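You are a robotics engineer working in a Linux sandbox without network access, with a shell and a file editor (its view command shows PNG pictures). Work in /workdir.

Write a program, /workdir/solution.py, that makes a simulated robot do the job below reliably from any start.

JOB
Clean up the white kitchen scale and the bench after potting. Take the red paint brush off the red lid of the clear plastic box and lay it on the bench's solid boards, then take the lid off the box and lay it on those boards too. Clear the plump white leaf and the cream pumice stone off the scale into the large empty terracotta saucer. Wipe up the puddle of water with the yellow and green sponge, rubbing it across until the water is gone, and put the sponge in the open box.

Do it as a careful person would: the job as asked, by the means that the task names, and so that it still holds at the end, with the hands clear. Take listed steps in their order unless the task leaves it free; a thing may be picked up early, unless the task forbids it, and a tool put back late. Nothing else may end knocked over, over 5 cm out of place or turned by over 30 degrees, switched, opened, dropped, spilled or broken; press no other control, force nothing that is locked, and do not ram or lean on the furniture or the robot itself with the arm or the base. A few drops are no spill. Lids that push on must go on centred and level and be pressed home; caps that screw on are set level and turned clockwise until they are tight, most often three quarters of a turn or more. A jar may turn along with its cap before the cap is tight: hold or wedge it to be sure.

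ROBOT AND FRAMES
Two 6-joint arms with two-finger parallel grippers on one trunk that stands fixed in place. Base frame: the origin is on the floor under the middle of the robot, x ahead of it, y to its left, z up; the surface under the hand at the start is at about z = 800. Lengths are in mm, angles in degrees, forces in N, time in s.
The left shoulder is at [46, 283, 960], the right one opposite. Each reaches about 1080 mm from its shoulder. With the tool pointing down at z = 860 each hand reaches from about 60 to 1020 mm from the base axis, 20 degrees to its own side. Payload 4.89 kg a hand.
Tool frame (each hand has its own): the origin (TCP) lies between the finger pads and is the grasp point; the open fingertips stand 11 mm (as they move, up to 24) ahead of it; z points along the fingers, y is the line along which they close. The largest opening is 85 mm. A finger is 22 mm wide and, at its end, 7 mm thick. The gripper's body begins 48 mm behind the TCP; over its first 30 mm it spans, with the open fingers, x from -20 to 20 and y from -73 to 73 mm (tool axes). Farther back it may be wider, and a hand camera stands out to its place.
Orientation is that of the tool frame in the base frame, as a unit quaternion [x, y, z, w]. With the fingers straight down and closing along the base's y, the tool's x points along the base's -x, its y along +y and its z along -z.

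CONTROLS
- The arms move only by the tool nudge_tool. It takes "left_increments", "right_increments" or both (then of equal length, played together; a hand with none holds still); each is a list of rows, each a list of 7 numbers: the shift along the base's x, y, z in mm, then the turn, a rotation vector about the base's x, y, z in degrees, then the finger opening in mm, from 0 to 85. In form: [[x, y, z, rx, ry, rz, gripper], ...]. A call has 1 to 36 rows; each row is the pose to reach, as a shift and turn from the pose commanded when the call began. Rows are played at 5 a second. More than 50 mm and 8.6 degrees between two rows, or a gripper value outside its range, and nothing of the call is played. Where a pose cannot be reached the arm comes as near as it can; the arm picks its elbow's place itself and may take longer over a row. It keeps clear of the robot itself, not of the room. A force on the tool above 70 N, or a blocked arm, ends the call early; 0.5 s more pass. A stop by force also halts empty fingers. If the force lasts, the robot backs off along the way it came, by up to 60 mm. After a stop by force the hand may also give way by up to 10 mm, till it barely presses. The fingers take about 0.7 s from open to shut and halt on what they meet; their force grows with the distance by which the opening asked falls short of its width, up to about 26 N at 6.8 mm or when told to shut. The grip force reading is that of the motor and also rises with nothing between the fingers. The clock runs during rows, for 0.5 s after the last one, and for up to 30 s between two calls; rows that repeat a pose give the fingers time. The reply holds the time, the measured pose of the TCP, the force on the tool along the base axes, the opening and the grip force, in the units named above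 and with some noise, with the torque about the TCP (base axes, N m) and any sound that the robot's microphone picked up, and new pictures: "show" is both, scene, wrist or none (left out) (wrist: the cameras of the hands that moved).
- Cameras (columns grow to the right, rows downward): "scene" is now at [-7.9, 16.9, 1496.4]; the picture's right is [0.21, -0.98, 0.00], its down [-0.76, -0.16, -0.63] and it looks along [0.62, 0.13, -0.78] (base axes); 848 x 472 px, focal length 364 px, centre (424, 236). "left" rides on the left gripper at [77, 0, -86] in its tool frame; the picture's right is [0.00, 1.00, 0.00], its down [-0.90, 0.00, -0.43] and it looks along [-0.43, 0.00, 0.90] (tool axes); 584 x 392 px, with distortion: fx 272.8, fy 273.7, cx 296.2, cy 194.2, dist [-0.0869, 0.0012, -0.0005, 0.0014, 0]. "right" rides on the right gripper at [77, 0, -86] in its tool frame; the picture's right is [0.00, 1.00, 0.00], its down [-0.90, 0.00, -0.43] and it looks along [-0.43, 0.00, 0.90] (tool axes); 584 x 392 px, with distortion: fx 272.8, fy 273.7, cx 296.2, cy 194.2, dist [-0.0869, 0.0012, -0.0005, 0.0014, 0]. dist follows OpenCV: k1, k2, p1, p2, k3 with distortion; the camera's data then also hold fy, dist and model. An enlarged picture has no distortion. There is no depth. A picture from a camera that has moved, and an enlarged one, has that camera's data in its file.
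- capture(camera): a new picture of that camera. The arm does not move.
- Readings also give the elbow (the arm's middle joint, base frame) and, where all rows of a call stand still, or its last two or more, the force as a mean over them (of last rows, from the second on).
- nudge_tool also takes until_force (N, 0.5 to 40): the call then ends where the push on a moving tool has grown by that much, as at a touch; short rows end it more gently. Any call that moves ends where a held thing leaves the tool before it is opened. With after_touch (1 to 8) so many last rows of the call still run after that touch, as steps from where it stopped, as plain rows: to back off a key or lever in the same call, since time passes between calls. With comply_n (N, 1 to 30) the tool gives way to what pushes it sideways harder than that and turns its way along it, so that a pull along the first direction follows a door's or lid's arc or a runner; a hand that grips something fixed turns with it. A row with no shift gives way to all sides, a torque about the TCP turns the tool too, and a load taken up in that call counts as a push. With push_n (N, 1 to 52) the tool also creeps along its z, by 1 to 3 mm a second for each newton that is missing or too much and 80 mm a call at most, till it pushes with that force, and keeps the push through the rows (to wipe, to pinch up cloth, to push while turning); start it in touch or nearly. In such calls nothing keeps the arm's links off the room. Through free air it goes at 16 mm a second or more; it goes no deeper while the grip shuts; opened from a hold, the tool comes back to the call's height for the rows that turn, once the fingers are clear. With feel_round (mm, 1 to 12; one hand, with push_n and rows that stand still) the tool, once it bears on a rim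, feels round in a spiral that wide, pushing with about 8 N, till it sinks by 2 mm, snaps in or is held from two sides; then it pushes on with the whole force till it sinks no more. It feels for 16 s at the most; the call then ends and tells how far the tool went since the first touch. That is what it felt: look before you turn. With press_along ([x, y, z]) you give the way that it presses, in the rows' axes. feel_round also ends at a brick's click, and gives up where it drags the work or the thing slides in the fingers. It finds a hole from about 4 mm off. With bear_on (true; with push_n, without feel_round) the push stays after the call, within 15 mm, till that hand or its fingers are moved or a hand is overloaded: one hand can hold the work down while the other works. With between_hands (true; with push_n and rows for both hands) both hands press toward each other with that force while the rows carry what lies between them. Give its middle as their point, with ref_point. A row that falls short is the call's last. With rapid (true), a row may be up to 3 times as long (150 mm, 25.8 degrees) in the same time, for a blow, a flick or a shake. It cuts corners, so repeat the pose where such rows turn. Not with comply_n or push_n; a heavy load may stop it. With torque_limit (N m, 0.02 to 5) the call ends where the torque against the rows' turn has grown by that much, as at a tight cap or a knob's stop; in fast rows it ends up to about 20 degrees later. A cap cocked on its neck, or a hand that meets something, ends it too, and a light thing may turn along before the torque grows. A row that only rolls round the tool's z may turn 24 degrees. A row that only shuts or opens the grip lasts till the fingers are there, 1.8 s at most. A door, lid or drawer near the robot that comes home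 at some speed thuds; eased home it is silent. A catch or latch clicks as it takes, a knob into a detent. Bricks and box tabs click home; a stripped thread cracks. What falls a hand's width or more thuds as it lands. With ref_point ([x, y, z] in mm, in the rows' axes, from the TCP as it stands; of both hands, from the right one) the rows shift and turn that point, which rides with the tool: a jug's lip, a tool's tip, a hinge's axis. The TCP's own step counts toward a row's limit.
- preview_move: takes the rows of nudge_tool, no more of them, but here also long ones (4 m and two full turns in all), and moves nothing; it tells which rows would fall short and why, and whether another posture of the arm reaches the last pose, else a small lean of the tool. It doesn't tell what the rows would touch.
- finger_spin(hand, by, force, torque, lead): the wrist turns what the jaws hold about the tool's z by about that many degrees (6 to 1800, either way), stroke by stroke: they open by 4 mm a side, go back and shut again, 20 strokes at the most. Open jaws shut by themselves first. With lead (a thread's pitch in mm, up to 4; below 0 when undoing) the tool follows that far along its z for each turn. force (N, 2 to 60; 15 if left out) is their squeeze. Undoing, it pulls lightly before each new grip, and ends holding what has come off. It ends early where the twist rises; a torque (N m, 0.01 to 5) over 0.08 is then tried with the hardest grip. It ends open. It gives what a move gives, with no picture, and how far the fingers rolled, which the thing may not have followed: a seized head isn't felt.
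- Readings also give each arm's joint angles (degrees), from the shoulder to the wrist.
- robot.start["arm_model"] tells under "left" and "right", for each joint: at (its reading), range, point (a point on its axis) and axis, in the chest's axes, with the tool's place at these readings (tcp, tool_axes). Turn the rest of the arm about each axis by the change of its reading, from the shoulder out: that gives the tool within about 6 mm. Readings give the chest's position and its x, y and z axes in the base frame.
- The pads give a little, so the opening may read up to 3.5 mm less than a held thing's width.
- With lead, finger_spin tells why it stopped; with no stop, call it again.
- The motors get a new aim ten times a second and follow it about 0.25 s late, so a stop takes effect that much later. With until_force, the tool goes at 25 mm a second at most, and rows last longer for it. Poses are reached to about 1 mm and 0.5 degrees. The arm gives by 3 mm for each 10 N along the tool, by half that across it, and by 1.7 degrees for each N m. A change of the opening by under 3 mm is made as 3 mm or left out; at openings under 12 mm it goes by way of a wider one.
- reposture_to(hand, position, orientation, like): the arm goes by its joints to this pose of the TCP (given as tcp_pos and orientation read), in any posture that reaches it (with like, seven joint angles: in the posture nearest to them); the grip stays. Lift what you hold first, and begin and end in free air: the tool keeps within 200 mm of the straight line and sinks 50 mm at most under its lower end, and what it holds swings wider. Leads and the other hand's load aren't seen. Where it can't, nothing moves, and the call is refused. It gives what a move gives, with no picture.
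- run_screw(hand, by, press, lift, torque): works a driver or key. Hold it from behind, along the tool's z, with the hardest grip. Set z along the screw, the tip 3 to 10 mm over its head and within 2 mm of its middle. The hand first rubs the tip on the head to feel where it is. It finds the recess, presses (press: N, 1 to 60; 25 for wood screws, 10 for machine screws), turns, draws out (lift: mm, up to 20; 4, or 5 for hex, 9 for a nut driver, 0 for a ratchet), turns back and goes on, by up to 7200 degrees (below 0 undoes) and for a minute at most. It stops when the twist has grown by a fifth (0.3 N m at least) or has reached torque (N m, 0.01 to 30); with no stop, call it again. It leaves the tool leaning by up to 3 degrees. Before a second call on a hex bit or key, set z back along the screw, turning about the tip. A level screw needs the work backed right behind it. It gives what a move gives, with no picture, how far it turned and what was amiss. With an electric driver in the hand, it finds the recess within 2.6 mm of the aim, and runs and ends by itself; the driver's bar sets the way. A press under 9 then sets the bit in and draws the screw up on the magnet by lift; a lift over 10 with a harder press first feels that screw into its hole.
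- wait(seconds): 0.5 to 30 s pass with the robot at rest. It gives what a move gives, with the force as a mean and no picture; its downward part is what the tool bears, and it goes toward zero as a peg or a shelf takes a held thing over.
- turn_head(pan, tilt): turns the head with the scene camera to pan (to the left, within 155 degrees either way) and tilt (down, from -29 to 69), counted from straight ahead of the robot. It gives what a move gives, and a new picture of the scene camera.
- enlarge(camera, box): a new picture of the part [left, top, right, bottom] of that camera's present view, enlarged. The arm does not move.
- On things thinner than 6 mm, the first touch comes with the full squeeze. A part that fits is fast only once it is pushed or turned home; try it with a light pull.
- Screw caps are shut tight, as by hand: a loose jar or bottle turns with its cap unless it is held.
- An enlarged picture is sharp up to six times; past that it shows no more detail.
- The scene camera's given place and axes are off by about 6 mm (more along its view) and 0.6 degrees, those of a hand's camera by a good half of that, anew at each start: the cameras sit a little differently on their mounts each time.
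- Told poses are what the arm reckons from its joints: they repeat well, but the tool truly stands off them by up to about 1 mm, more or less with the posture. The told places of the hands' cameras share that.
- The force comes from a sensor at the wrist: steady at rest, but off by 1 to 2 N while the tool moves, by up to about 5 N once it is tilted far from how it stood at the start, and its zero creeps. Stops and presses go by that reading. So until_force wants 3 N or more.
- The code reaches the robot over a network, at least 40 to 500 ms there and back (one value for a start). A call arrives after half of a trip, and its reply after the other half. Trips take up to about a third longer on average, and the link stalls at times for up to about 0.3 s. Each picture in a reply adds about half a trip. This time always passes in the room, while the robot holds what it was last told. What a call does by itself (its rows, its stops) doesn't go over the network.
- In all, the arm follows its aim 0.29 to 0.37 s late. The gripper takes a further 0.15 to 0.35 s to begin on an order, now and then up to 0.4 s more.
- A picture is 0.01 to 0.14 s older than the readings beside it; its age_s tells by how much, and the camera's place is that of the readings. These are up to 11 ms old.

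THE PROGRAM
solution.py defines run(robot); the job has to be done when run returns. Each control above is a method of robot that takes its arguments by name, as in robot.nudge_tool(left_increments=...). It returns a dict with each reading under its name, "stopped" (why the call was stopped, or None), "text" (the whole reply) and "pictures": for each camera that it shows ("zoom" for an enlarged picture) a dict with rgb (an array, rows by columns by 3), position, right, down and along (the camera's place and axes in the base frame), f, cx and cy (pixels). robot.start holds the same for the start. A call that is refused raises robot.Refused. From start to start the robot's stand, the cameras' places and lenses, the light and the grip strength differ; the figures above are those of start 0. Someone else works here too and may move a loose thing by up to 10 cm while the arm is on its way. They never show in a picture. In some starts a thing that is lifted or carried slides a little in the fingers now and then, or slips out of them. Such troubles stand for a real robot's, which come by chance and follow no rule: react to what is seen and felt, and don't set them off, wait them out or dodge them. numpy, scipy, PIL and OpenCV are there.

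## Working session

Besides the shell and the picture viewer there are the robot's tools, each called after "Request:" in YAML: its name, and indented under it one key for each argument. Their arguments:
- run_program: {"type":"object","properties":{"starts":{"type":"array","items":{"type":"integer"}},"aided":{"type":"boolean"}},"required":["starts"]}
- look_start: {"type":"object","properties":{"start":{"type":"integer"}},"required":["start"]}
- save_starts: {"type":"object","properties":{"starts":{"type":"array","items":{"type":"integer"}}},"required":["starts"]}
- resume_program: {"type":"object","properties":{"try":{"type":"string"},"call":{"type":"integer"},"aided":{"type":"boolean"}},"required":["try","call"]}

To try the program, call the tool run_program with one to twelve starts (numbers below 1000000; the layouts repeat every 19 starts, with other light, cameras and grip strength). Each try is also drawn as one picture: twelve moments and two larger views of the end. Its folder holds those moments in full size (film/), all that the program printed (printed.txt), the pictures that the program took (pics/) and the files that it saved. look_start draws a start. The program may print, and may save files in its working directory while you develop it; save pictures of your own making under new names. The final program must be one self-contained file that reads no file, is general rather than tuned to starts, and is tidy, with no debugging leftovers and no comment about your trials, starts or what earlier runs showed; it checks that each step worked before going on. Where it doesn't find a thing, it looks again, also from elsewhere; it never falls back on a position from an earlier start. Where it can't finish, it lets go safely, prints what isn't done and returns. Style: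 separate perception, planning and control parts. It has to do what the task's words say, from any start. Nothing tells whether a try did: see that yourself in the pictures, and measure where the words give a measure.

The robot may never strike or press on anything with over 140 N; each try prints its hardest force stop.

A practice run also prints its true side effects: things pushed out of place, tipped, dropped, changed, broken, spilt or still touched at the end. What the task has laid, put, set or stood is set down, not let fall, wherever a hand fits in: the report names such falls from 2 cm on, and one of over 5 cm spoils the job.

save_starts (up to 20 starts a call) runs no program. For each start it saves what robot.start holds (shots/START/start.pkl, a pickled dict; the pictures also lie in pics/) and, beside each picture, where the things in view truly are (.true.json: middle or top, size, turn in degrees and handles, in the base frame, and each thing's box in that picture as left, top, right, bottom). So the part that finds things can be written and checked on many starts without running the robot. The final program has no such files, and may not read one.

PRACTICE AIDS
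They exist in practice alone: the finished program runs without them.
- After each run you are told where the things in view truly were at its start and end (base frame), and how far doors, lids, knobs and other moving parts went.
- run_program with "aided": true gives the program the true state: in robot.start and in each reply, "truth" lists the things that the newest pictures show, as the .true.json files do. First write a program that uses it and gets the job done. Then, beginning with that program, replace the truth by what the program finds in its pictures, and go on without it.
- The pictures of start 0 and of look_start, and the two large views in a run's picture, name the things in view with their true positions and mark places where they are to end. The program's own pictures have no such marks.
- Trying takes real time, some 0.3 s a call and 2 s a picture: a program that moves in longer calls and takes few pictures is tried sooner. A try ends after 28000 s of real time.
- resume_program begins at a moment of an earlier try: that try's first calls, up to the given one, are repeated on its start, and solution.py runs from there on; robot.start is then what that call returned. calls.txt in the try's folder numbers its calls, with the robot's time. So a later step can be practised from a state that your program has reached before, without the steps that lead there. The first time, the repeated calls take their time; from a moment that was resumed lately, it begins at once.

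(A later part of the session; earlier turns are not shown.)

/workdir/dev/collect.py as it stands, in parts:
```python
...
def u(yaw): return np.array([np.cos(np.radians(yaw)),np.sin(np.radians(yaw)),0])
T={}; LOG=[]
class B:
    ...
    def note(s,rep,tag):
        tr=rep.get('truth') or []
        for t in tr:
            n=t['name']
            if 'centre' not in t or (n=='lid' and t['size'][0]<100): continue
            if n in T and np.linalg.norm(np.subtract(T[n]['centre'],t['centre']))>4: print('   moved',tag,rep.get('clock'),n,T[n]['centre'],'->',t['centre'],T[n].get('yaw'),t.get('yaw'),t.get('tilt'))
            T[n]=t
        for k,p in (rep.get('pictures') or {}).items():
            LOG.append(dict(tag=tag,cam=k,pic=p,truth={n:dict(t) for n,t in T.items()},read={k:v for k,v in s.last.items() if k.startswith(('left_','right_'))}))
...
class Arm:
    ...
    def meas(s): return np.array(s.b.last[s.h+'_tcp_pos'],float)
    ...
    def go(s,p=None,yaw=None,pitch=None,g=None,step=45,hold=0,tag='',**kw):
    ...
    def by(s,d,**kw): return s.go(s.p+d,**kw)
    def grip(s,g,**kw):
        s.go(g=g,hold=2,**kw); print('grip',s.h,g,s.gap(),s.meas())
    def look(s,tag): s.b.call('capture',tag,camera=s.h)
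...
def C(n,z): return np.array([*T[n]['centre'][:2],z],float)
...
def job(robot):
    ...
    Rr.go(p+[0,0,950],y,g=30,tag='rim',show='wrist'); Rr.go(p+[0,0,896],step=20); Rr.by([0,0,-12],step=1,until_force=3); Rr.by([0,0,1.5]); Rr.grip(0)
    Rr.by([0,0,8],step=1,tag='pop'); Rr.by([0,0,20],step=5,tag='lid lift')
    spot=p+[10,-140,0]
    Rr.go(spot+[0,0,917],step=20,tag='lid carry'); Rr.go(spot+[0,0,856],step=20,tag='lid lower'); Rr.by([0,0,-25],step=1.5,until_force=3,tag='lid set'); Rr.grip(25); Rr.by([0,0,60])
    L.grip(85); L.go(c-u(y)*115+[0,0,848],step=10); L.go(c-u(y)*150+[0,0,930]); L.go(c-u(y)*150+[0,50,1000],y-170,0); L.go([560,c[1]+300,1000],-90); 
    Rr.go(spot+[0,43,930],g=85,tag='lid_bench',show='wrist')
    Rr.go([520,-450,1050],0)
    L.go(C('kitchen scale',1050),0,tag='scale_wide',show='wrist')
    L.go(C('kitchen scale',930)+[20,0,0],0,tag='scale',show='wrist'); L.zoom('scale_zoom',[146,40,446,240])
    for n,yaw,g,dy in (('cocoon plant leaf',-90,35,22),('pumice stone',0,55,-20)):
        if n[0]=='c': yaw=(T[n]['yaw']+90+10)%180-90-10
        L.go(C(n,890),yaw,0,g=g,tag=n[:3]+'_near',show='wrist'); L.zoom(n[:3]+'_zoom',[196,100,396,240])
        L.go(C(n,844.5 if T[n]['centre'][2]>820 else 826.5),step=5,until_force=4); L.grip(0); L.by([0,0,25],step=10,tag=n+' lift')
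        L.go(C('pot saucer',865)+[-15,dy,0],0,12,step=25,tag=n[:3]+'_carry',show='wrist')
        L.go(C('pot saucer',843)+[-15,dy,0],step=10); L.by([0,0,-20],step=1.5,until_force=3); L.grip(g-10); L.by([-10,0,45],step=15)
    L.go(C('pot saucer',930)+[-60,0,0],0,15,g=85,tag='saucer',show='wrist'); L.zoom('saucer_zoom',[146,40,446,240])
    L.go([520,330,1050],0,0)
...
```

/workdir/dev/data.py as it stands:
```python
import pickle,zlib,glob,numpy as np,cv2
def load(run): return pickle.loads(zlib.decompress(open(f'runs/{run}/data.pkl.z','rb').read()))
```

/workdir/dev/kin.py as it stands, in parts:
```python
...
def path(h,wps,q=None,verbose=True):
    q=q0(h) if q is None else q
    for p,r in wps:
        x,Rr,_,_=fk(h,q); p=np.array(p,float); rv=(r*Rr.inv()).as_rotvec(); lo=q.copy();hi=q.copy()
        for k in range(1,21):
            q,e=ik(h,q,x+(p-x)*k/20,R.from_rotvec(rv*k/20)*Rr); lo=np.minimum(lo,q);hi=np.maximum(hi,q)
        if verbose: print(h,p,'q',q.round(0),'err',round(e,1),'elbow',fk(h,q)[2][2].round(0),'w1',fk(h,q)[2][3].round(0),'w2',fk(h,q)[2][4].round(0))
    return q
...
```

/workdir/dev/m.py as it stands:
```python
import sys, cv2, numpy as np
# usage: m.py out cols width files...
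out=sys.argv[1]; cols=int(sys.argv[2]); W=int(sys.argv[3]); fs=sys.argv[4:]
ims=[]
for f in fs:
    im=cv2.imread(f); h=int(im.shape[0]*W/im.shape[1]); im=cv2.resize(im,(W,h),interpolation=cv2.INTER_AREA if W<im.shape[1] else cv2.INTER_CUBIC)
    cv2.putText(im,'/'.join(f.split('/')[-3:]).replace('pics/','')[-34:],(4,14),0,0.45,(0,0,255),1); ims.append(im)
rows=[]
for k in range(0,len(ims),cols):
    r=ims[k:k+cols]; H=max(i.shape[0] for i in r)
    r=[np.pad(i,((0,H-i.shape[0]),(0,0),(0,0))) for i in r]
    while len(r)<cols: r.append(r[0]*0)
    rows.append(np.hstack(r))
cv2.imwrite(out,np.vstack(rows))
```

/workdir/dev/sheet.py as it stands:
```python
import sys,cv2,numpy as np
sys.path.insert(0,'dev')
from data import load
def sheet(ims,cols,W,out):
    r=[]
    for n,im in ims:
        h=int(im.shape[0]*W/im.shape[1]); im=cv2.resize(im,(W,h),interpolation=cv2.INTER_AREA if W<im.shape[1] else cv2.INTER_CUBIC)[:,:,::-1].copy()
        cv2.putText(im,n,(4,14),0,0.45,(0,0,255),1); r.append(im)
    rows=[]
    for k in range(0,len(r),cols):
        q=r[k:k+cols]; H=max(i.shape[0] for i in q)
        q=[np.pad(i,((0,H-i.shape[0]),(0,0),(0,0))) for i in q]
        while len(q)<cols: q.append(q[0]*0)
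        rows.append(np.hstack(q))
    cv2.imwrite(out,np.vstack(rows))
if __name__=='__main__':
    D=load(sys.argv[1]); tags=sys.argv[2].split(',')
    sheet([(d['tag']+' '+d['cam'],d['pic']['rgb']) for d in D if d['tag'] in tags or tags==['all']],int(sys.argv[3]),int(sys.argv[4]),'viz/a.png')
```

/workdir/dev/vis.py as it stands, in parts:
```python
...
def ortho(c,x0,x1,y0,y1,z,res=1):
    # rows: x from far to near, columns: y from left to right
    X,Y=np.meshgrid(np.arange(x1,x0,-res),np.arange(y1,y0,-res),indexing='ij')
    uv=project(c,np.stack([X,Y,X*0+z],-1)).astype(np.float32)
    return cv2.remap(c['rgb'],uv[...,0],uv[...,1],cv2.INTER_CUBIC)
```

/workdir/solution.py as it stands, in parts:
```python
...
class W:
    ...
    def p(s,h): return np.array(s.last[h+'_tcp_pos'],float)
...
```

View /workdir/viz/a.png

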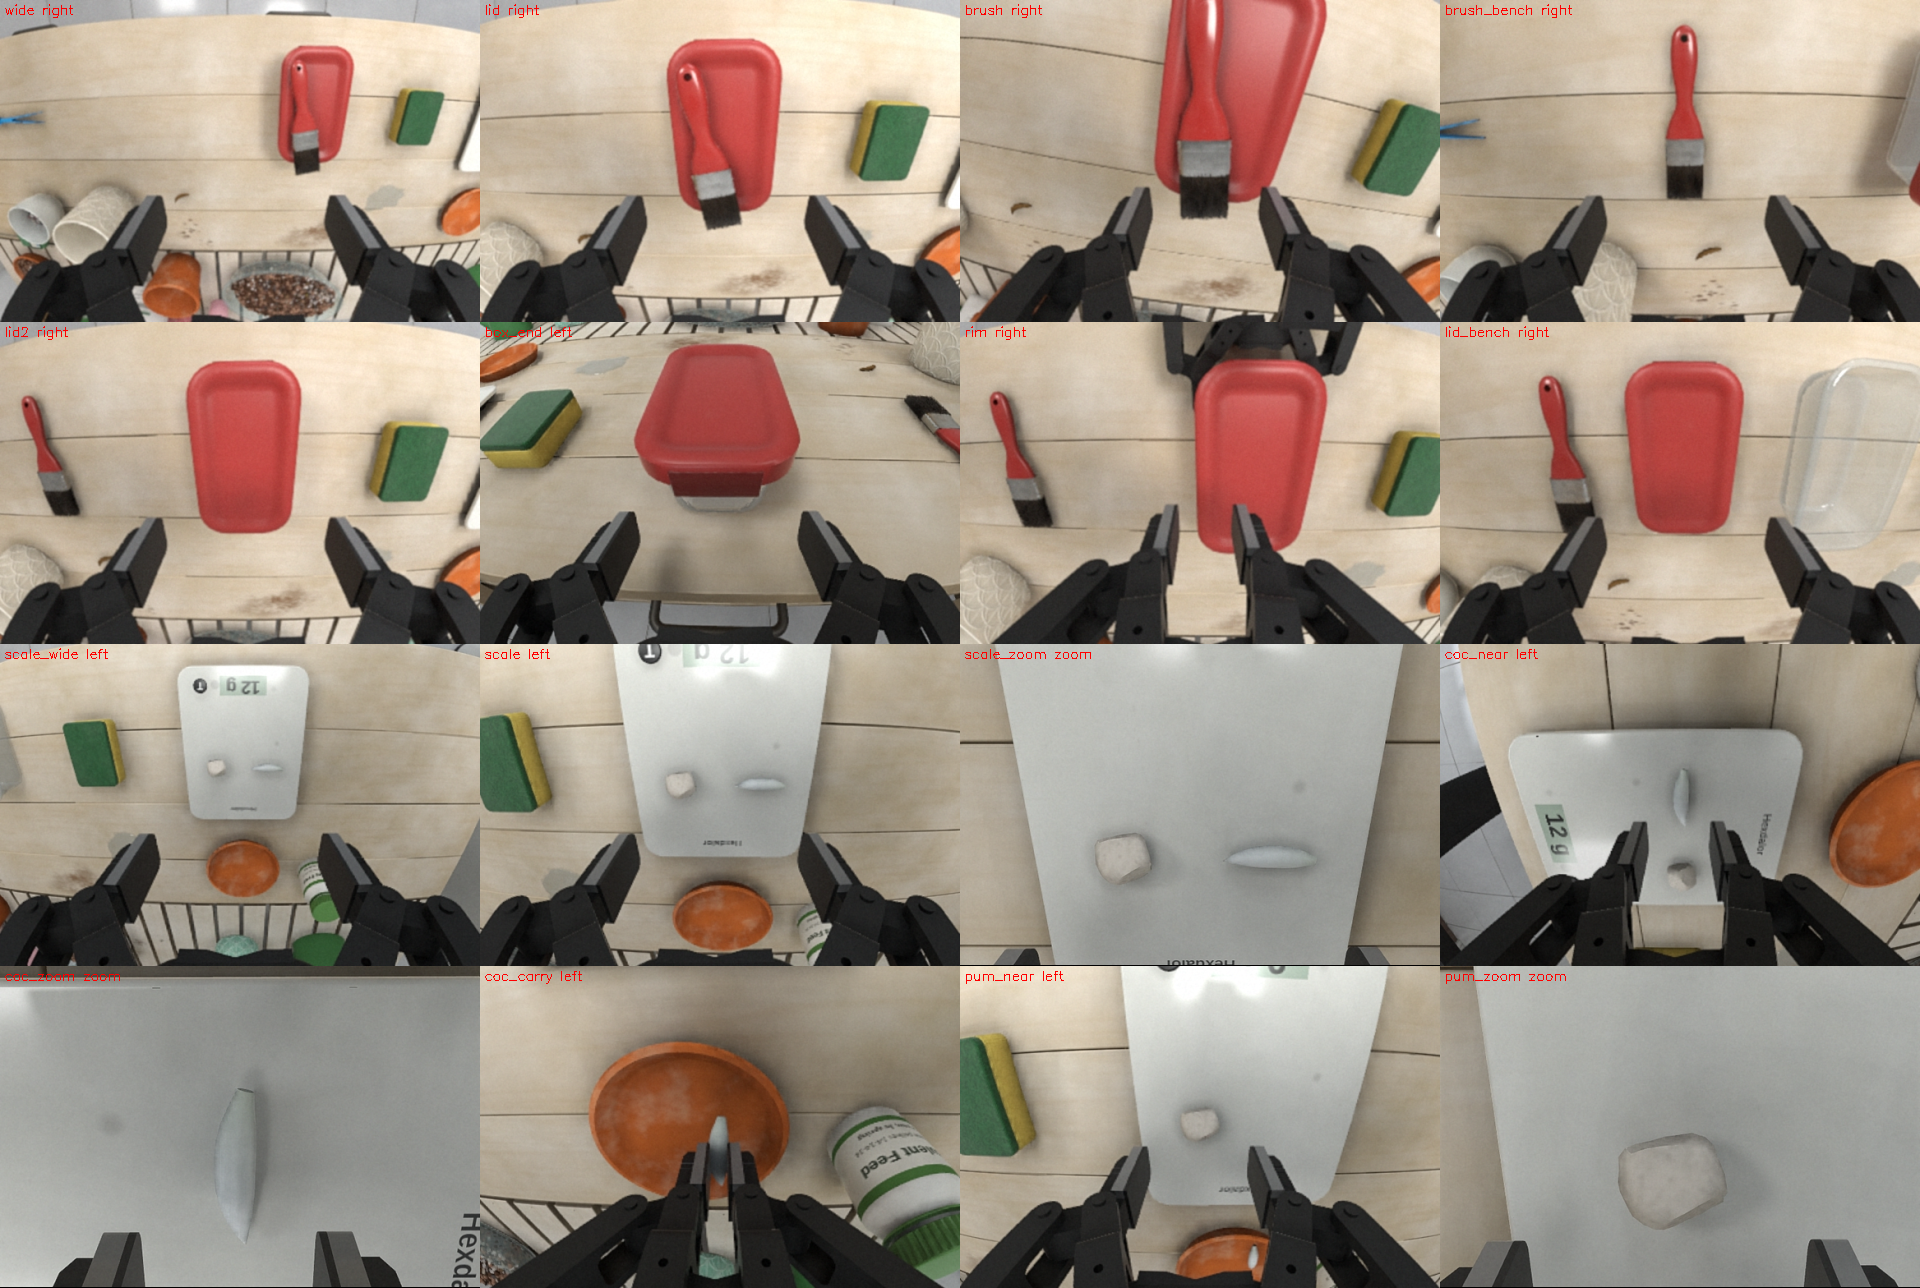

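```bash
cd /workdir && python3 dev/sheet.py 012_start1 survey,survey_zoom,pum_carry,saucer,saucer_zoom,box_open,box_open_zoom,puddle,sponge,sponge_near,sponge_held,wiped,wiped_scene,over_box,in_box,end 4 480
```

```text
(no output)
```

View /workdir/viz/a.png

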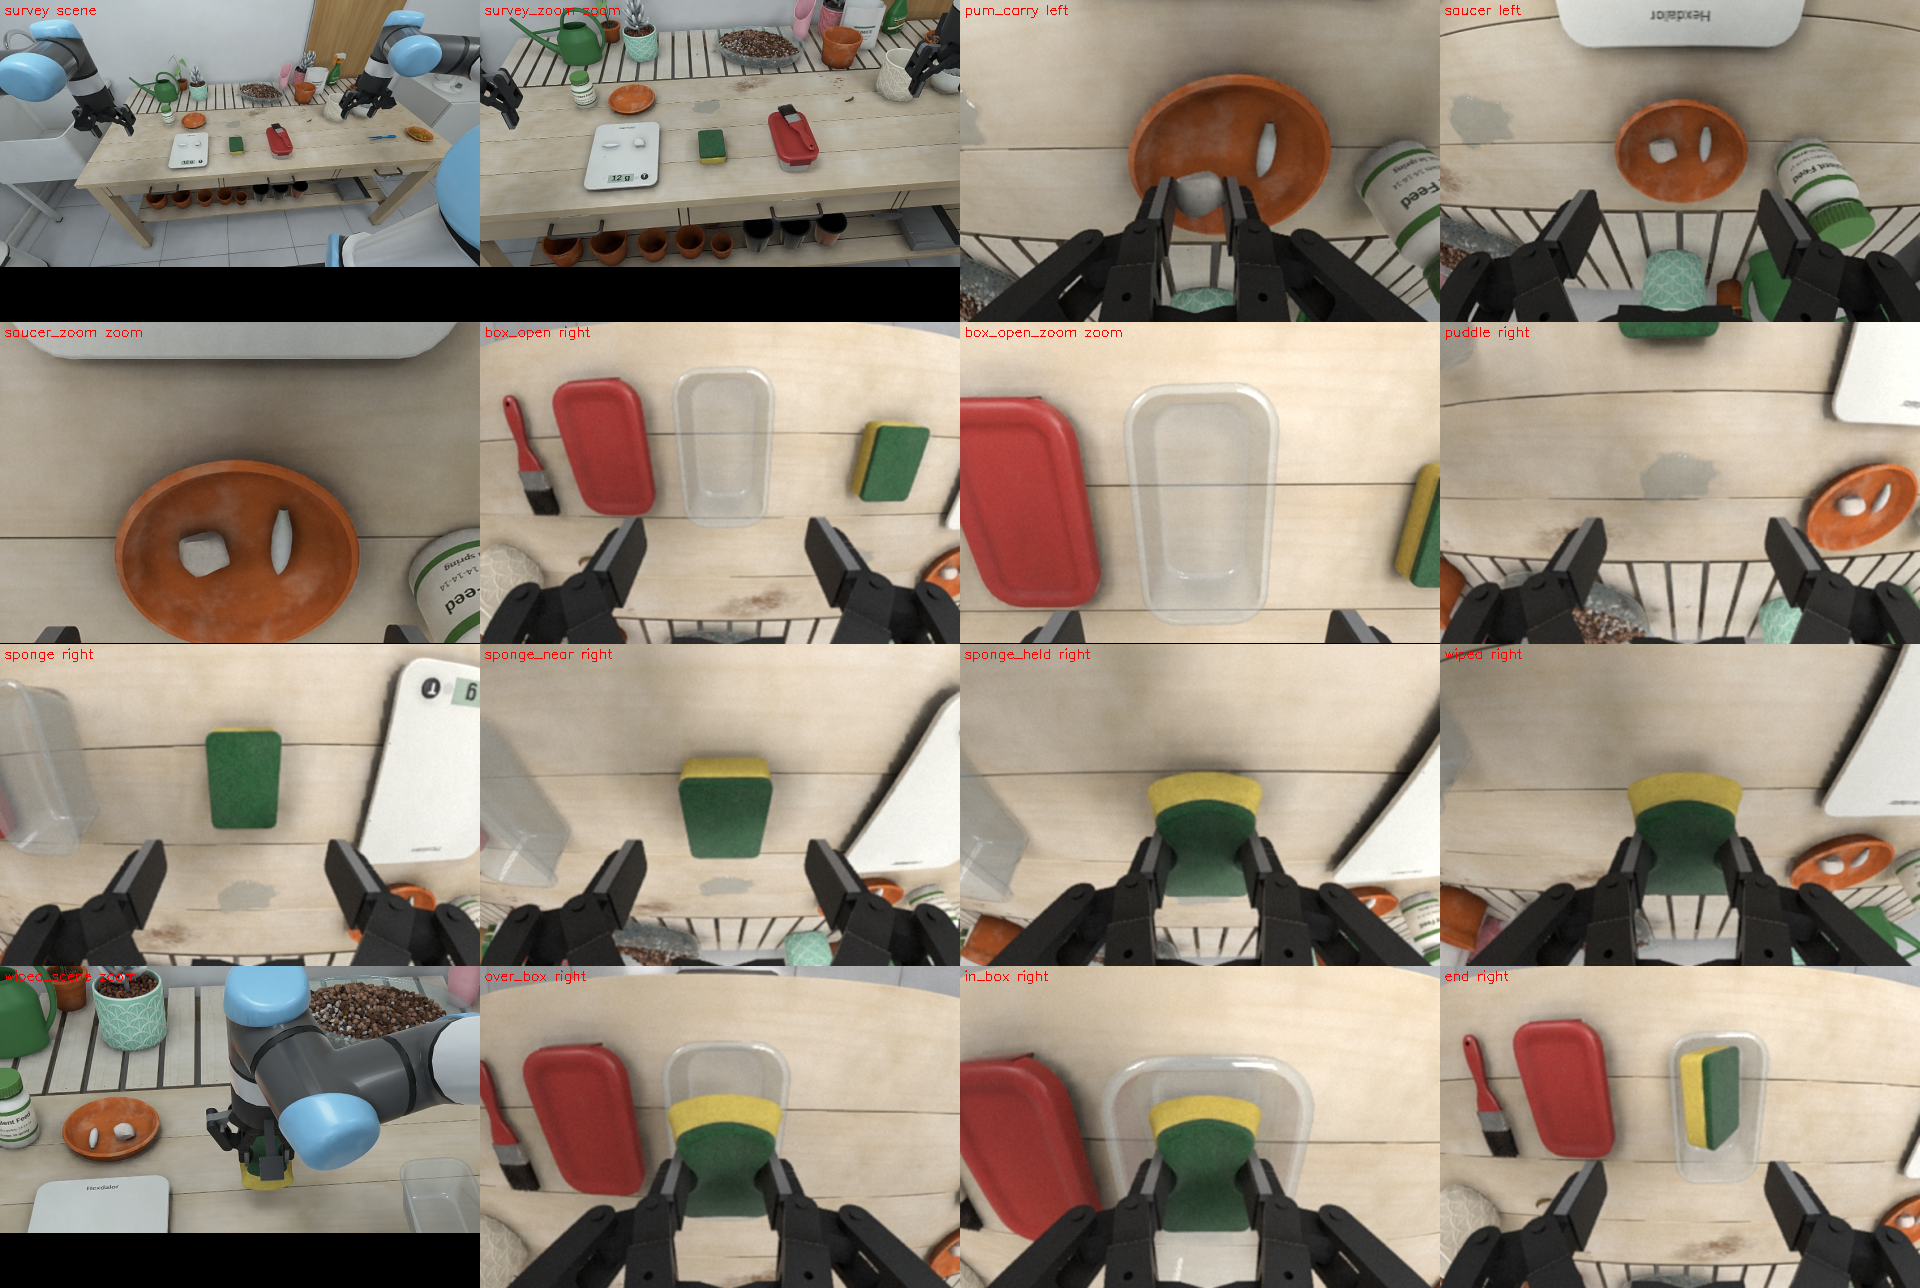

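```bash
cd /workdir && sed -n '1,/^def run/p' dev/collect.py | sed '$d' > dev/base.py && cat > dev/e8.py <<'E'
def run(robot):
    b=B(robot); Rr=Arm(b,'right')
    print(Rr.meas(),b.last['right_orientation'],b.last['left_tcp_pos'])
    Rr.go([620,-100,980],0,0,g=85,show='wrist')
    s=T['sponge']; print(s, T['cuttings box']); ys=s['yaw']
    P=30; tipx=-24; tipz=818
    tcp=C('sponge',tipz+23*np.cos(np.radians(P)))+u(ys)*(tipx-23*np.sin(np.radians(P)))
    Rr.go(tcp+[-20,0,50],ys,P); Rr.go(tcp,step=5,until_force=4); Rr.grip(38); Rr.by([0,0,40],step=10,show='wrist'); print(T['sponge'])
    pud=C('kitchen scale',0)+[180,-210,0]
    off=(tcp-C('sponge',0))*[1,1,0]
    Rr.go(pud+off+[0,55,860],step=25,tag='sponge carry'); Rr.by([0,0,-30],step=2,until_force=3.5); z=Rr.p[2]-2; print('wipe z',z)
    for k in range(4): Rr.go(pud+off+[0,55*(-1)**(k+1),z],step=12,tag='wipe'); print(b.last['right_force'])
    Rr.by([0,0,40],show='wrist'); print(T['sponge'],Rr.meas())
    y=T['cuttings box']['yaw']; c=C('cuttings box',0)
    Rr.go(Rr.p*[1,1,0]+[-100,-50,950],step=25)
    Rr.go(c-u(y)*15+[0,0,950],y,P-38,step=25,tag='over_box',show='both'); print(T['sponge'],Rr.meas())
    Rr.go(c-u(y)*15+[0,0,875],y,step=2,until_force=3,tag='in_box',show='both'); print(Rr.meas(),T['sponge'])
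    for g in (50,56,62,68):
        Rr.grip(g); Rr.look('released'); print(T['sponge']['centre'],T['sponge'].get('tilt'))
    Rr.by([0,0,60],step=8); Rr.go(c+[0,0,980],pitch=0,g=85,tag='end',show='wrist'); print(T['sponge'],T['cuttings box'])
    Rr.go(pud+[-50,0,930],0,10,tag='puddle',show='wrist')
E
cat dev/base.py dev/e8.py > solution.py
```

```text
(no output)
```

Request:
resume_program:
  try: "007_start0"
  call: 94
  aided: true

```text
start 0: the program crashed; ended at 165 s after 1 calls; force stops 0; side effects: sponge was laid on the spill, not wiped over it; picture: runs/014_start0/film.png
truly, at the start (base frame, mm): paint brush middle [667.0, -215.0, 872.0], turned 11.0 degrees; potting bench top [760.0, -200.0, 800.0], turned -90.0 degrees; cuttings box middle [650.0, -200.0, 830.0], turned 1.0 degrees; cocoon plant leaf middle [691.0, 255.0, 823.0], turned -90.0 degrees; pot saucer middle [890.0, 220.0, 810.0], turned -90.0 degrees; pumice stone middle [692.0, 183.0, 829.0], turned -88.0 degrees; sponge middle [670.0, 0.0, 816.0]; lid middle [650.0, -200.0, 859.0], turned 1.0 degrees; kitchen scale tare button middle [584.0, 165.0, 819.0], slid to -0.0 (shut 0.0, open 2.0); kitchen scale middle [670.0, 220.0, 809.0], turned -90.0 degrees; tool drawer middle [716.0, -200.0, 705.0], slid to 0.0 (shut 0.0, open 320.0)
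truly, at the end (base frame, mm): paint brush middle [682.0, -479.0, 806.0], turned 0.0 degrees; potting bench top [760.0, -200.0, 800.0], turned -90.0 degrees; cuttings box middle [650.0, -200.0, 830.0], turned 1.0 degrees; cocoon plant leaf middle [890.0, 245.0, 810.0], turned -90.0 degrees; pot saucer middle [890.0, 220.0, 810.0], turned -90.0 degrees; pumice stone middle [885.0, 196.0, 816.0], turned -179.0 degrees; sponge middle [670.0, 0.0, 816.0]; kitchen scale middle [670.0, 220.0, 809.0], turned -90.0 degrees; kitchen scale tare button middle [584.0, 165.0, 819.0], slid to -0.0 (shut 0.0, open 2.0); lid middle [900.0, 355.0, 894.0], turned -90.0 degrees; fertiliser jar middle [900.0, 355.0, 849.0], turned -90.0 degrees; lid middle [659.0, -343.0, 813.0], turned -1.0 degrees; tool drawer middle [716.0, -200.0, 705.0], slid to 0.0 (shut 0.0, open 320.0); label drawer middle [717.0, 338.0, 705.0], slid to 0.0 (shut 0.0, open 320.0); shrivelled leaf middle [843.0, -432.0, 803.0], turned -55.0 degrees
truly, parts that move: kitchen scale tare button slides from 0 (shut) to 2 (open) mm: -0 at the start, -0 to -0 on the way, -0 at the end; tool drawer slides from 0 (shut) to 320 (open) mm: 0 at the start, 0 to 0 on the way, 0 at the end; label drawer slides from 0 (shut) to 320 (open) mm: 0 at the start, 0 to 0 on the way, 0 at the end
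[ 600.3 -350.4 1050.1] [0.002, 1.0, 0.0, 0.002] [699.8, 249.5, 999.9]
{'name': 'sponge', 'centre': [670.0, 0.0, 816.0], 'corners': [[715.0, -30.0, 829.0], [715.0, 30.0, 803.0], [625.0, 30.0, 803.0], [625.0, -30.0, 803.0]], 'top_z': 832.0} {'name': 'cuttings box', 'centre': [650.0, -200.0, 830.0], 'size': [162.0, 90.0, 61.0], 'yaw': 1.0, 'tilt': 0, 'foot_top_z': [800.0, 861.0]}
Traceback (most recent call last):
  File "solution.py", line 51, in run
    s=T['sponge']; print(s, T['cuttings box']); ys=s['yaw']
                                                   ~^^^^^^^
KeyError: 'yaw'
```

```bash
cd /workdir && sed -i "s/ys=s\['yaw'\]/ys=0/; s/; print(s, T\['cuttings box'\])//" dev/e8.py && cat dev/base.py dev/e8.py > solution.py
```

```text
(no output)
```

Request:
resume_program:
  try: "007_start0"
  call: 94
  aided: true

```text
start 0: the program ran to its end; ended at 222 s after 26 calls; force stops 0; side effects: seed box was pushed out of place; seed box is still touched; sponge is still touched; picture: runs/015_start0/film.png
truly, at the start (base frame, mm): paint brush middle [667.0, -215.0, 872.0], turned 11.0 degrees; potting bench top [760.0, -200.0, 800.0], turned -90.0 degrees; cuttings box middle [650.0, -200.0, 830.0], turned 1.0 degrees; cocoon plant leaf middle [691.0, 255.0, 823.0], turned -90.0 degrees; pot saucer middle [890.0, 220.0, 810.0], turned -90.0 degrees; pumice stone middle [692.0, 183.0, 829.0], turned -88.0 degrees; sponge middle [670.0, 0.0, 816.0]; lid middle [650.0, -200.0, 859.0], turned 1.0 degrees; kitchen scale tare button middle [584.0, 165.0, 819.0], slid to -0.0 (shut 0.0, open 2.0); kitchen scale middle [670.0, 220.0, 809.0], turned -90.0 degrees; tool drawer middle [716.0, -200.0, 705.0], slid to 0.0 (shut 0.0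, open 320.0)
truly, at the end (base frame, mm): potting bench top [760.0, -200.0, 800.0], turned -90.0 degrees; cuttings box middle [825.0, 11.0, 899.0], turned 0.0 degrees; cocoon plant leaf middle [890.0, 245.0, 810.0], turned -90.0 degrees; pot saucer middle [890.0, 220.0, 810.0], turned -90.0 degrees; pumice stone middle [885.0, 196.0, 816.0], turned -179.0 degrees; sponge middle [827.0, 11.0, 910.0]; kitchen scale middle [670.0, 220.0, 809.0], turned -90.0 degrees; kitchen scale tare button middle [584.0, 165.0, 819.0], slid to -0.0 (shut 0.0, open 2.0); lid middle [900.0, 355.0, 894.0], turned -90.0 degrees; fertiliser jar middle [900.0, 355.0, 849.0], turned -90.0 degrees; label drawer middle [717.0, 338.0, 705.0], slid to 0.0 (shut 0.0, open 320.0); tool drawer middle [716.0, -200.0, 705.0], slid to 0.0 (shut 0.0, open 320.0); lid middle [659.0, -343.0, 813.0], turned -1.0 degrees; oval glass dish middle [1127.0, -201.0, 826.0], turned -110.0 degrees; young cocoon plant middle [1160.0, 205.0, 909.0], turned -90.0 degrees; mint green pot middle [1160.0, 205.0, 849.0], turned -90.0 degrees
truly, parts that move: kitchen scale tare button slides from 0 (shut) to 2 (open) mm: -0 at the start, -0 to -0 on the way, -0 at the end; tool drawer slides from 0 (shut) to 320 (open) mm: 0 at the start, 0 to 0 on the way, 0 at the end; label drawer slides from 0 (shut) to 320 (open) mm: 0 at the start, 0 to 0 on the way, 0 at the end
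50.0, 65.0, 817.0] -> [851.0, -42.0, 817.0] None None None
[-0.1, 2.1, 2.5]
   moved wipe 186.3 sponge [851.0, -42.0, 817.0] -> [851.0, 62.0, 817.0] None None None
[0.2, -2.2, 3.0]
   moved wipe 189.1 sponge [851.0, 62.0, 817.0] -> [852.0, -41.0, 817.0] None None None
[-0.4, 2.4, 2.2]
   moved wipe 191.9 sponge [852.0, -41.0, 817.0] -> [851.0, 62.0, 817.0] None None None
[0.0, -2.7, 2.1]
   moved  193.1 sponge [851.0, 62.0, 817.0] -> [850.0, 65.0, 851.0] None None None
{'name': 'sponge', 'centre': [850.0, 65.0, 851.0], 'corners': [[896.0, 36.0, 862.0], [896.0, 95.0, 861.0], [805.0, 93.0, 845.0], [804.0, 37.0, 845.0]], 'top_z': 870.0} [811.5  64.7 881.6]
   moved  195.2 sponge [850.0, 65.0, 851.0] -> [751.0, 16.0, 920.0] None None None
   moved over_box 198.2 sponge [751.0, 16.0, 920.0] -> [648.0, -200.0, 902.0] None None None
{'name': 'sponge', 'centre': [648.0, -200.0, 902.0], 'corners': [[692.0, -229.0, 883.0], [691.0, -169.0, 883.0], [608.0, -172.0, 925.0], [609.0, -228.0, 925.0]], 'top_z': 943.0} [ 635.4 -200.2  949.6]
   moved in_box 206.5 sponge [648.0, -200.0, 902.0] -> [653.0, -200.0, 834.0] None None None
[ 635.2 -199.9  875.1] {'name': 'sponge', 'centre': [653.0, -200.0, 834.0], 'corners': [[699.0, -229.0, 830.0], [698.0, -169.0, 830.0], [609.0, -172.0, 847.0], [610.0, -228.0, 848.0]], 'top_z': 867.0}
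grip right 50 (50.8, 2.2) [ 635.1 -199.9  874.7]
[654.0, -200.0, 836.0] None
grip right 56 (55.4, 0.1) [ 635.3 -200.2  874.4]
[654.0, -200.0, 837.0] None
grip right 62 (60.4, 1.7) [ 635.3 -200.   875. ]
[655.0, -199.0, 838.0] None
grip right 68 (68.3, 0.1) [ 635.3 -200.1  874.5]
[655.0, -199.0, 840.0] None
   moved  218.3 cuttings box [650.0, -199.0, 832.0] -> [650.0, -199.0, 891.0] 0.0 0.0 0
   moved  218.3 sponge [655.0, -199.0, 840.0] -> [655.0, -200.0, 900.0] None None None
   moved end 220.1 cuttings box [650.0, -199.0, 891.0] -> [671.0, -199.0, 946.0] 0.0 1.0 7
   moved end 220.1 sponge [655.0, -200.0, 900.0] -> [674.0, -199.0, 957.0] None None None
{'name': 'sponge', 'centre': [674.0, -199.0, 957.0], 'corners': [[720.0, -228.0, 952.0], [720.0, -169.0, 951.0], [627.0, -170.0, 963.0], [628.0, -230.0, 963.0]], 'top_z': 989.0} {'name': 'cuttings box', 'centre': [671.0, -199.0, 946.0], 'size': [162.0, 90.0, 61.0], 'yaw': 1.0, 'tilt': 7, 'foot_top_z': [906.0, 987.0]}
   moved puddle 222.2 cuttings box [671.0, -199.0, 946.0] -> [825.0, 11.0, 901.0] 1.0 0.0 17
   moved puddle 222.2 sponge [674.0, -199.0, 957.0] -> [827.0, 11.0, 912.0] None None None
```

```bash
cd /workdir && ls runs/015_start0/pics | grep png; head -c 1500 runs/015_start0/printed.txt; python3 dev/m.py viz/a.png 4 480 $(ls runs/015_start0/pics/*right.png | tail -10)
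```

```text
125_scene.png
126_right.png
131_right.png
140_right.png
142_right.png
142_scene.png
143_right.png
143_scene.png
145_right.png
147_right.png
149_right.png
151_right.png
154_right.png
155_right.png
[ 600.3 -350.4 1050.1] [0.002, 1.0, 0.0, 0.002] [699.8, 249.5, 999.9]
grip right 38 (39.6, 5.3) [6.337e+02 5.000e-01 8.401e+02]
   moved  175.2 sponge [671.0, 0.0, 816.0] -> [673.0, 0.0, 848.0] None None None
{'name': 'sponge', 'centre': [673.0, 0.0, 848.0], 'corners': [[719.0, -30.0, 859.0], [718.0, 30.0, 859.0], [628.0, 28.0, 841.0], [628.0, -28.0, 841.0]], 'top_z': 867.0}
   moved sponge carry 177.7 sponge [673.0, 0.0, 848.0] -> [849.0, 65.0, 830.0] None None None
   moved  180.7 sponge [849.0, 65.0, 830.0] -> [850.0, 65.0, 817.0] None None None
wipe z 841.4
   moved wipe 183.5 sponge [850.0, 65.0, 817.0] -> [851.0, -42.0, 817.0] None None None
[-0.1, 2.1, 2.5]
   moved wipe 186.3 sponge [851.0, -42.0, 817.0] -> [851.0, 62.0, 817.0] None None None
[0.2, -2.2, 3.0]
   moved wipe 189.1 sponge [851.0, 62.0, 817.0] -> [852.0, -41.0, 817.0] None None None
[-0.4, 2.4, 2.2]
   moved wipe 191.9 sponge [852.0, -41.0, 817.0] -> [851.0, 62.0, 817.0] None None None
[0.0, -2.7, 2.1]
   moved  193.1 sponge [851.0, 62.0, 817.0] -> [850.0, 65.0, 851.0] None None None
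{'name': 'sponge', 'centre': [850.0, 65.0, 851.0], 'corners': [[896.0, 36.0, 862.0], [896.0, 95.0, 861.0], [805.0, 93.0, 845.0], [804.0, 37.0, 845.0]], 'top_z': 870.0} [811.5  64.7 881.6]
   moved  195.2 sponge [850.0, 65.0, 851.0] -> [751.0, 16.0, 920.0] None None None
   moved over_box 198.2 sponge [751.0, 16.0, 920.0] -> [648.0, -200.0, 902.0] None None None
{'name': 'sponge', 'centre': [648.0, -200.0, 902.0], 'corners': [
```

View /workdir/viz/a.png

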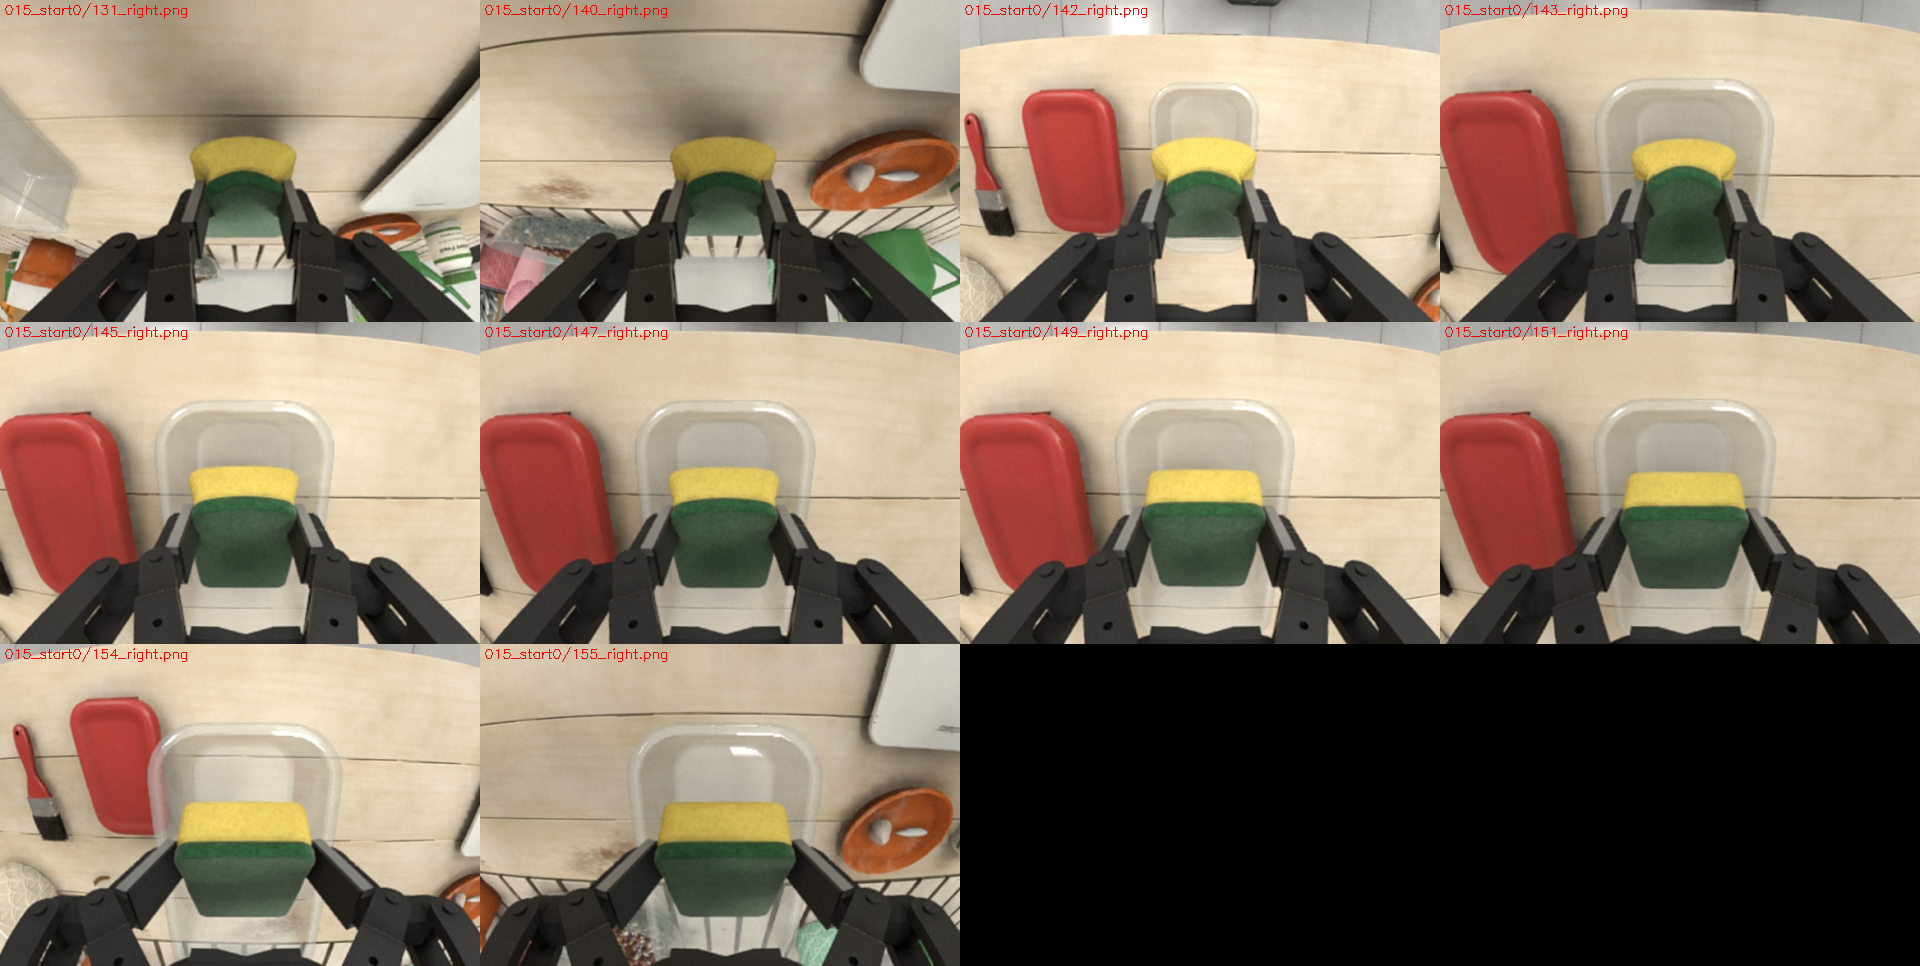

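```bash
cd /workdir && sed -i "s/tipx=-24; tipz=818/tipx=-30; tipz=820/; s/\[0,0,875\]/[0,0,883]/; s/P-38/P-30/; s/for g in (50,56,62,68)/for g in (52,56,59,62,68)/; s/u(y)\*15/u(y)*22/g; s/print(T\['sponge'\]\['centre'\],T\['sponge'\].get('tilt'))/print(T['sponge']['centre'],T['sponge']['corners'])/" dev/e8.py && sed -i "s/: print('   moved'/ and n!='sponge': print('   moved'/" dev/base.py && cat dev/base.py dev/e8.py > solution.py
```

```text
(no output)
```

Request:
resume_program:
  try: "007_start0"
  call: 94
  aided: true

```text
start 0: the program ran to its end; ended at 222 s after 28 calls; force stops 0; side effects: none; picture: runs/016_start0/film.png
truly, at the start (base frame, mm): paint brush middle [667.0, -215.0, 872.0], turned 11.0 degrees; potting bench top [760.0, -200.0, 800.0], turned -90.0 degrees; cuttings box middle [650.0, -200.0, 830.0], turned 1.0 degrees; cocoon plant leaf middle [691.0, 255.0, 823.0], turned -90.0 degrees; pot saucer middle [890.0, 220.0, 810.0], turned -90.0 degrees; pumice stone middle [692.0, 183.0, 829.0], turned -88.0 degrees; sponge middle [670.0, 0.0, 816.0]; lid middle [650.0, -200.0, 859.0], turned 1.0 degrees; kitchen scale tare button middle [584.0, 165.0, 819.0], slid to -0.0 (shut 0.0, open 2.0); kitchen scale middle [670.0, 220.0, 809.0], turned -90.0 degrees; tool drawer middle [716.0, -200.0, 705.0], slid to 0.0 (shut 0.0, open 320.0)
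truly, at the end (base frame, mm): potting bench top [760.0, -200.0, 800.0], turned -90.0 degrees; cuttings box middle [650.0, -200.0, 830.0], turned 1.0 degrees; cocoon plant leaf middle [890.0, 245.0, 810.0], turned -90.0 degrees; pot saucer middle [890.0, 220.0, 810.0], turned -90.0 degrees; pumice stone middle [885.0, 196.0, 816.0], turned -179.0 degrees; sponge middle [642.0, -200.0, 820.0]; kitchen scale middle [670.0, 220.0, 809.0], turned -90.0 degrees; kitchen scale tare button middle [584.0, 165.0, 819.0], slid to -0.0 (shut 0.0, open 2.0); lid middle [900.0, 355.0, 894.0], turned -90.0 degrees; fertiliser jar middle [900.0, 355.0, 849.0], turned -90.0 degrees; label drawer middle [717.0, 338.0, 705.0], slid to 0.0 (shut 0.0, open 320.0); tool drawer middle [716.0, -200.0, 705.0], slid to 0.0 (shut 0.0, open 320.0); lid middle [659.0, -343.0, 813.0], turned -1.0 degrees; oval glass dish middle [1127.0, -201.0, 826.0], turned -110.0 degrees; young cocoon plant middle [1160.0, 205.0, 909.0], turned -90.0 degrees; mint green pot middle [1160.0, 205.0, 849.0], turned -90.0 degrees
truly, parts that move: kitchen scale tare button slides from 0 (shut) to 2 (open) mm: -0 at the start, -0 to -0 on the way, -0 at the end; tool drawer slides from 0 (shut) to 320 (open) mm: 0 at the start, 0 to 0 on the way, 0 at the end; label drawer slides from 0 (shut) to 320 (open) mm: 0 at the start, 0 to 0 on the way, 0 at the end
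[ 600.3 -350.4 1050.1] [0.002, 1.0, 0.0, 0.002] [699.8, 249.5, 999.9]
grip right 38 (38.9, 4.2) [627.4  -0.  841.5]
{'name': 'sponge', 'centre': [672.0, 0.0, 847.0], 'corners': [[717.0, -30.0, 857.0], [717.0, 30.0, 857.0], [625.0, 29.0, 841.0], [625.0, -28.0, 841.0]], 'top_z': 867.0}
wipe z 843.3
[-0.5, 2.5, 2.4]
[0.1, -2.5, 3.2]
[0.1, 2.5, 2.4]
[-0.5, -2.4, 2.9]
{'name': 'sponge', 'centre': [851.0, 65.0, 848.0], 'corners': [[896.0, 35.0, 857.0], [897.0, 94.0, 857.0], [804.0, 93.0, 844.0], [804.0, 37.0, 844.0]], 'top_z': 869.0} [806.8  64.5 882.8]
{'name': 'sponge', 'centre': [650.0, -200.0, 897.0], 'corners': [[695.0, -229.0, 883.0], [694.0, -170.0, 882.0], [607.0, -172.0, 917.0], [607.0, -229.0, 917.0]], 'top_z': 936.0} [ 628.  -200.6  949.2]
[ 628.5 -200.6  882.3] {'name': 'sponge', 'centre': [654.0, -200.0, 836.0], 'corners': [[700.0, -230.0, 830.0], [700.0, -170.0, 830.0], [608.0, -172.0, 847.0], [609.0, -229.0, 848.0]], 'top_z': 869.0}
grip right 52 (52.8, 1.4) [ 628.4 -200.6  882.2]
[654.0, -200.0, 838.0] [[700.0, -229.0, 830.0], [699.0, -170.0, 830.0], [608.0, -171.0, 848.0], [608.0, -230.0, 849.0]]
grip right 56 (56.4, 0.5) [ 628.5 -200.6  882.3]
[654.0, -200.0, 839.0] [[700.0, -229.0, 830.0], [699.0, -169.0, 830.0], [608.0, -170.0, 849.0], [608.0, -230.0, 850.0]]
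grip right 59 (59.7, 0.3) [ 628.5 -200.6  882.3]
[654.0, -200.0, 839.0] [[700.0, -229.0, 830.0], [699.0, -169.0, 830.0], [608.0, -170.0, 849.0], [609.0, -231.0, 849.0]]
grip right 62 (62.4, 0.2) [ 628.5 -200.6  882.3]
[653.0, -200.0, 840.0] [[699.0, -229.0, 829.0], [698.0, -169.0, 829.0], [608.0, -170.0, 851.0], [608.0, -230.0, 851.0]]
grip right 68 (68.3, 0.0) [ 628.5 -200.6  882.3]
[642.0, -200.0, 820.0] [[687.0, -229.0, 821.0], [686.0, -169.0, 807.0], [597.0, -170.0, 807.0], [598.0, -230.0, 807.0]]
{'name': 'sponge', 'centre': [642.0, -200.0, 820.0], 'corners': [[687.0, -229.0, 821.0], [686.0, -169.0, 807.0], [597.0, -170.0, 807.0], [598.0, -230.0, 807.0]], 'top_z': 836.0} {'name': 'cuttings box', 'centre': [650.0, -200.0, 830.0], 'size': [162.0, 90.0, 61.0], 'yaw': 1.0, 'tilt': 0, 'foot_top_z': [800.0, 861.0]}
```

```bash
cd /workdir && python3 dev/m.py viz/a.png 3 584 $(ls runs/016_start0/pics/*right.png | tail -3)
```

```text
(no output)
```

View /workdir/viz/a.png

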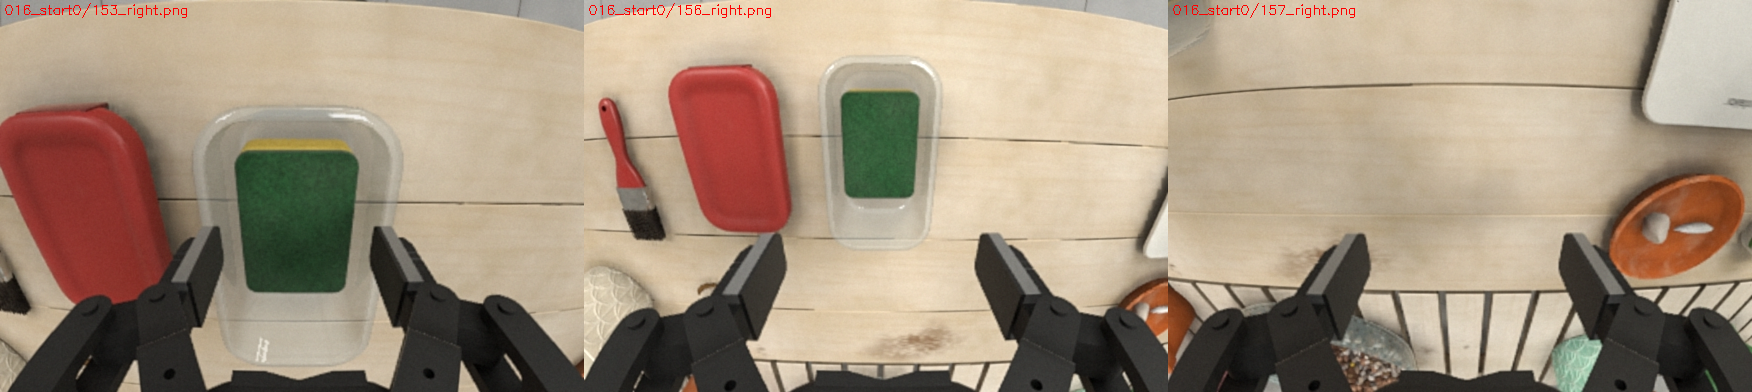

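```bash
cd /workdir && cat > dev/t2.py <<'E'
import sys; sys.path.insert(0,'dev')
from data import *; from vis import *
from sheet import sheet
def feats(im,s=1.0):
    x=cv2.GaussianBlur(im.astype(np.float32),(0,0),s)+4; l=np.log(x); return l[...,1],l[...,0]-l[...,1],l[...,2]-l[...,1]
def show(x,r): return np.repeat(np.clip(128+(x-np.median(x))/r*127,0,255).astype(np.uint8)[...,None],3,2)
ims=[]
for run in ('012_start0','012_start2'):
  for d in load(run):
    T=d['truth']
    spec={'box_open':('cuttings box',0,0,861),'scale_zoom':('kitchen scale',0,0,825),'puddle':('kitchen scale',180,-210,800)}.get(d['tag'])
    if not spec: continue
    x,y=np.array(T[spec[0]]['centre'][:2])+spec[1:3]
    im=ortho(d['pic'],x-110,x+110,y-110,y+110,spec[3],.7); L,a,b=feats(im,1.5)
    ims+=[(d['tag'],im),('L',show(L,.25)),('a',show(a,.08)),('b',show(b,.12))]
sheet(ims,8,240,'viz/a.png')
d=load('012_start0')[5]; print({k:(v if k!='rgb' else v.shape) for k,v in d['pic'].items()}); print(d['read'])
E
python3 dev/t2.py
```

```text
Traceback (most recent call last):
  File "/workdir/dev/t2.py", line 9, in <module>
    for d in load(run):
             ~~~~^^^^^
  File "/workdir/dev/vis.py", line 3, in load
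    c=json.load(open(png[:-4]+'.json')); c['rgb']=cv2.imread(png)[:,:,::-1].copy(); return c
                ~~~~^^^^^^^^^^^^^^^^^^
FileNotFoundError: [Errno 2] No such file or directory: '012_st.json'
```

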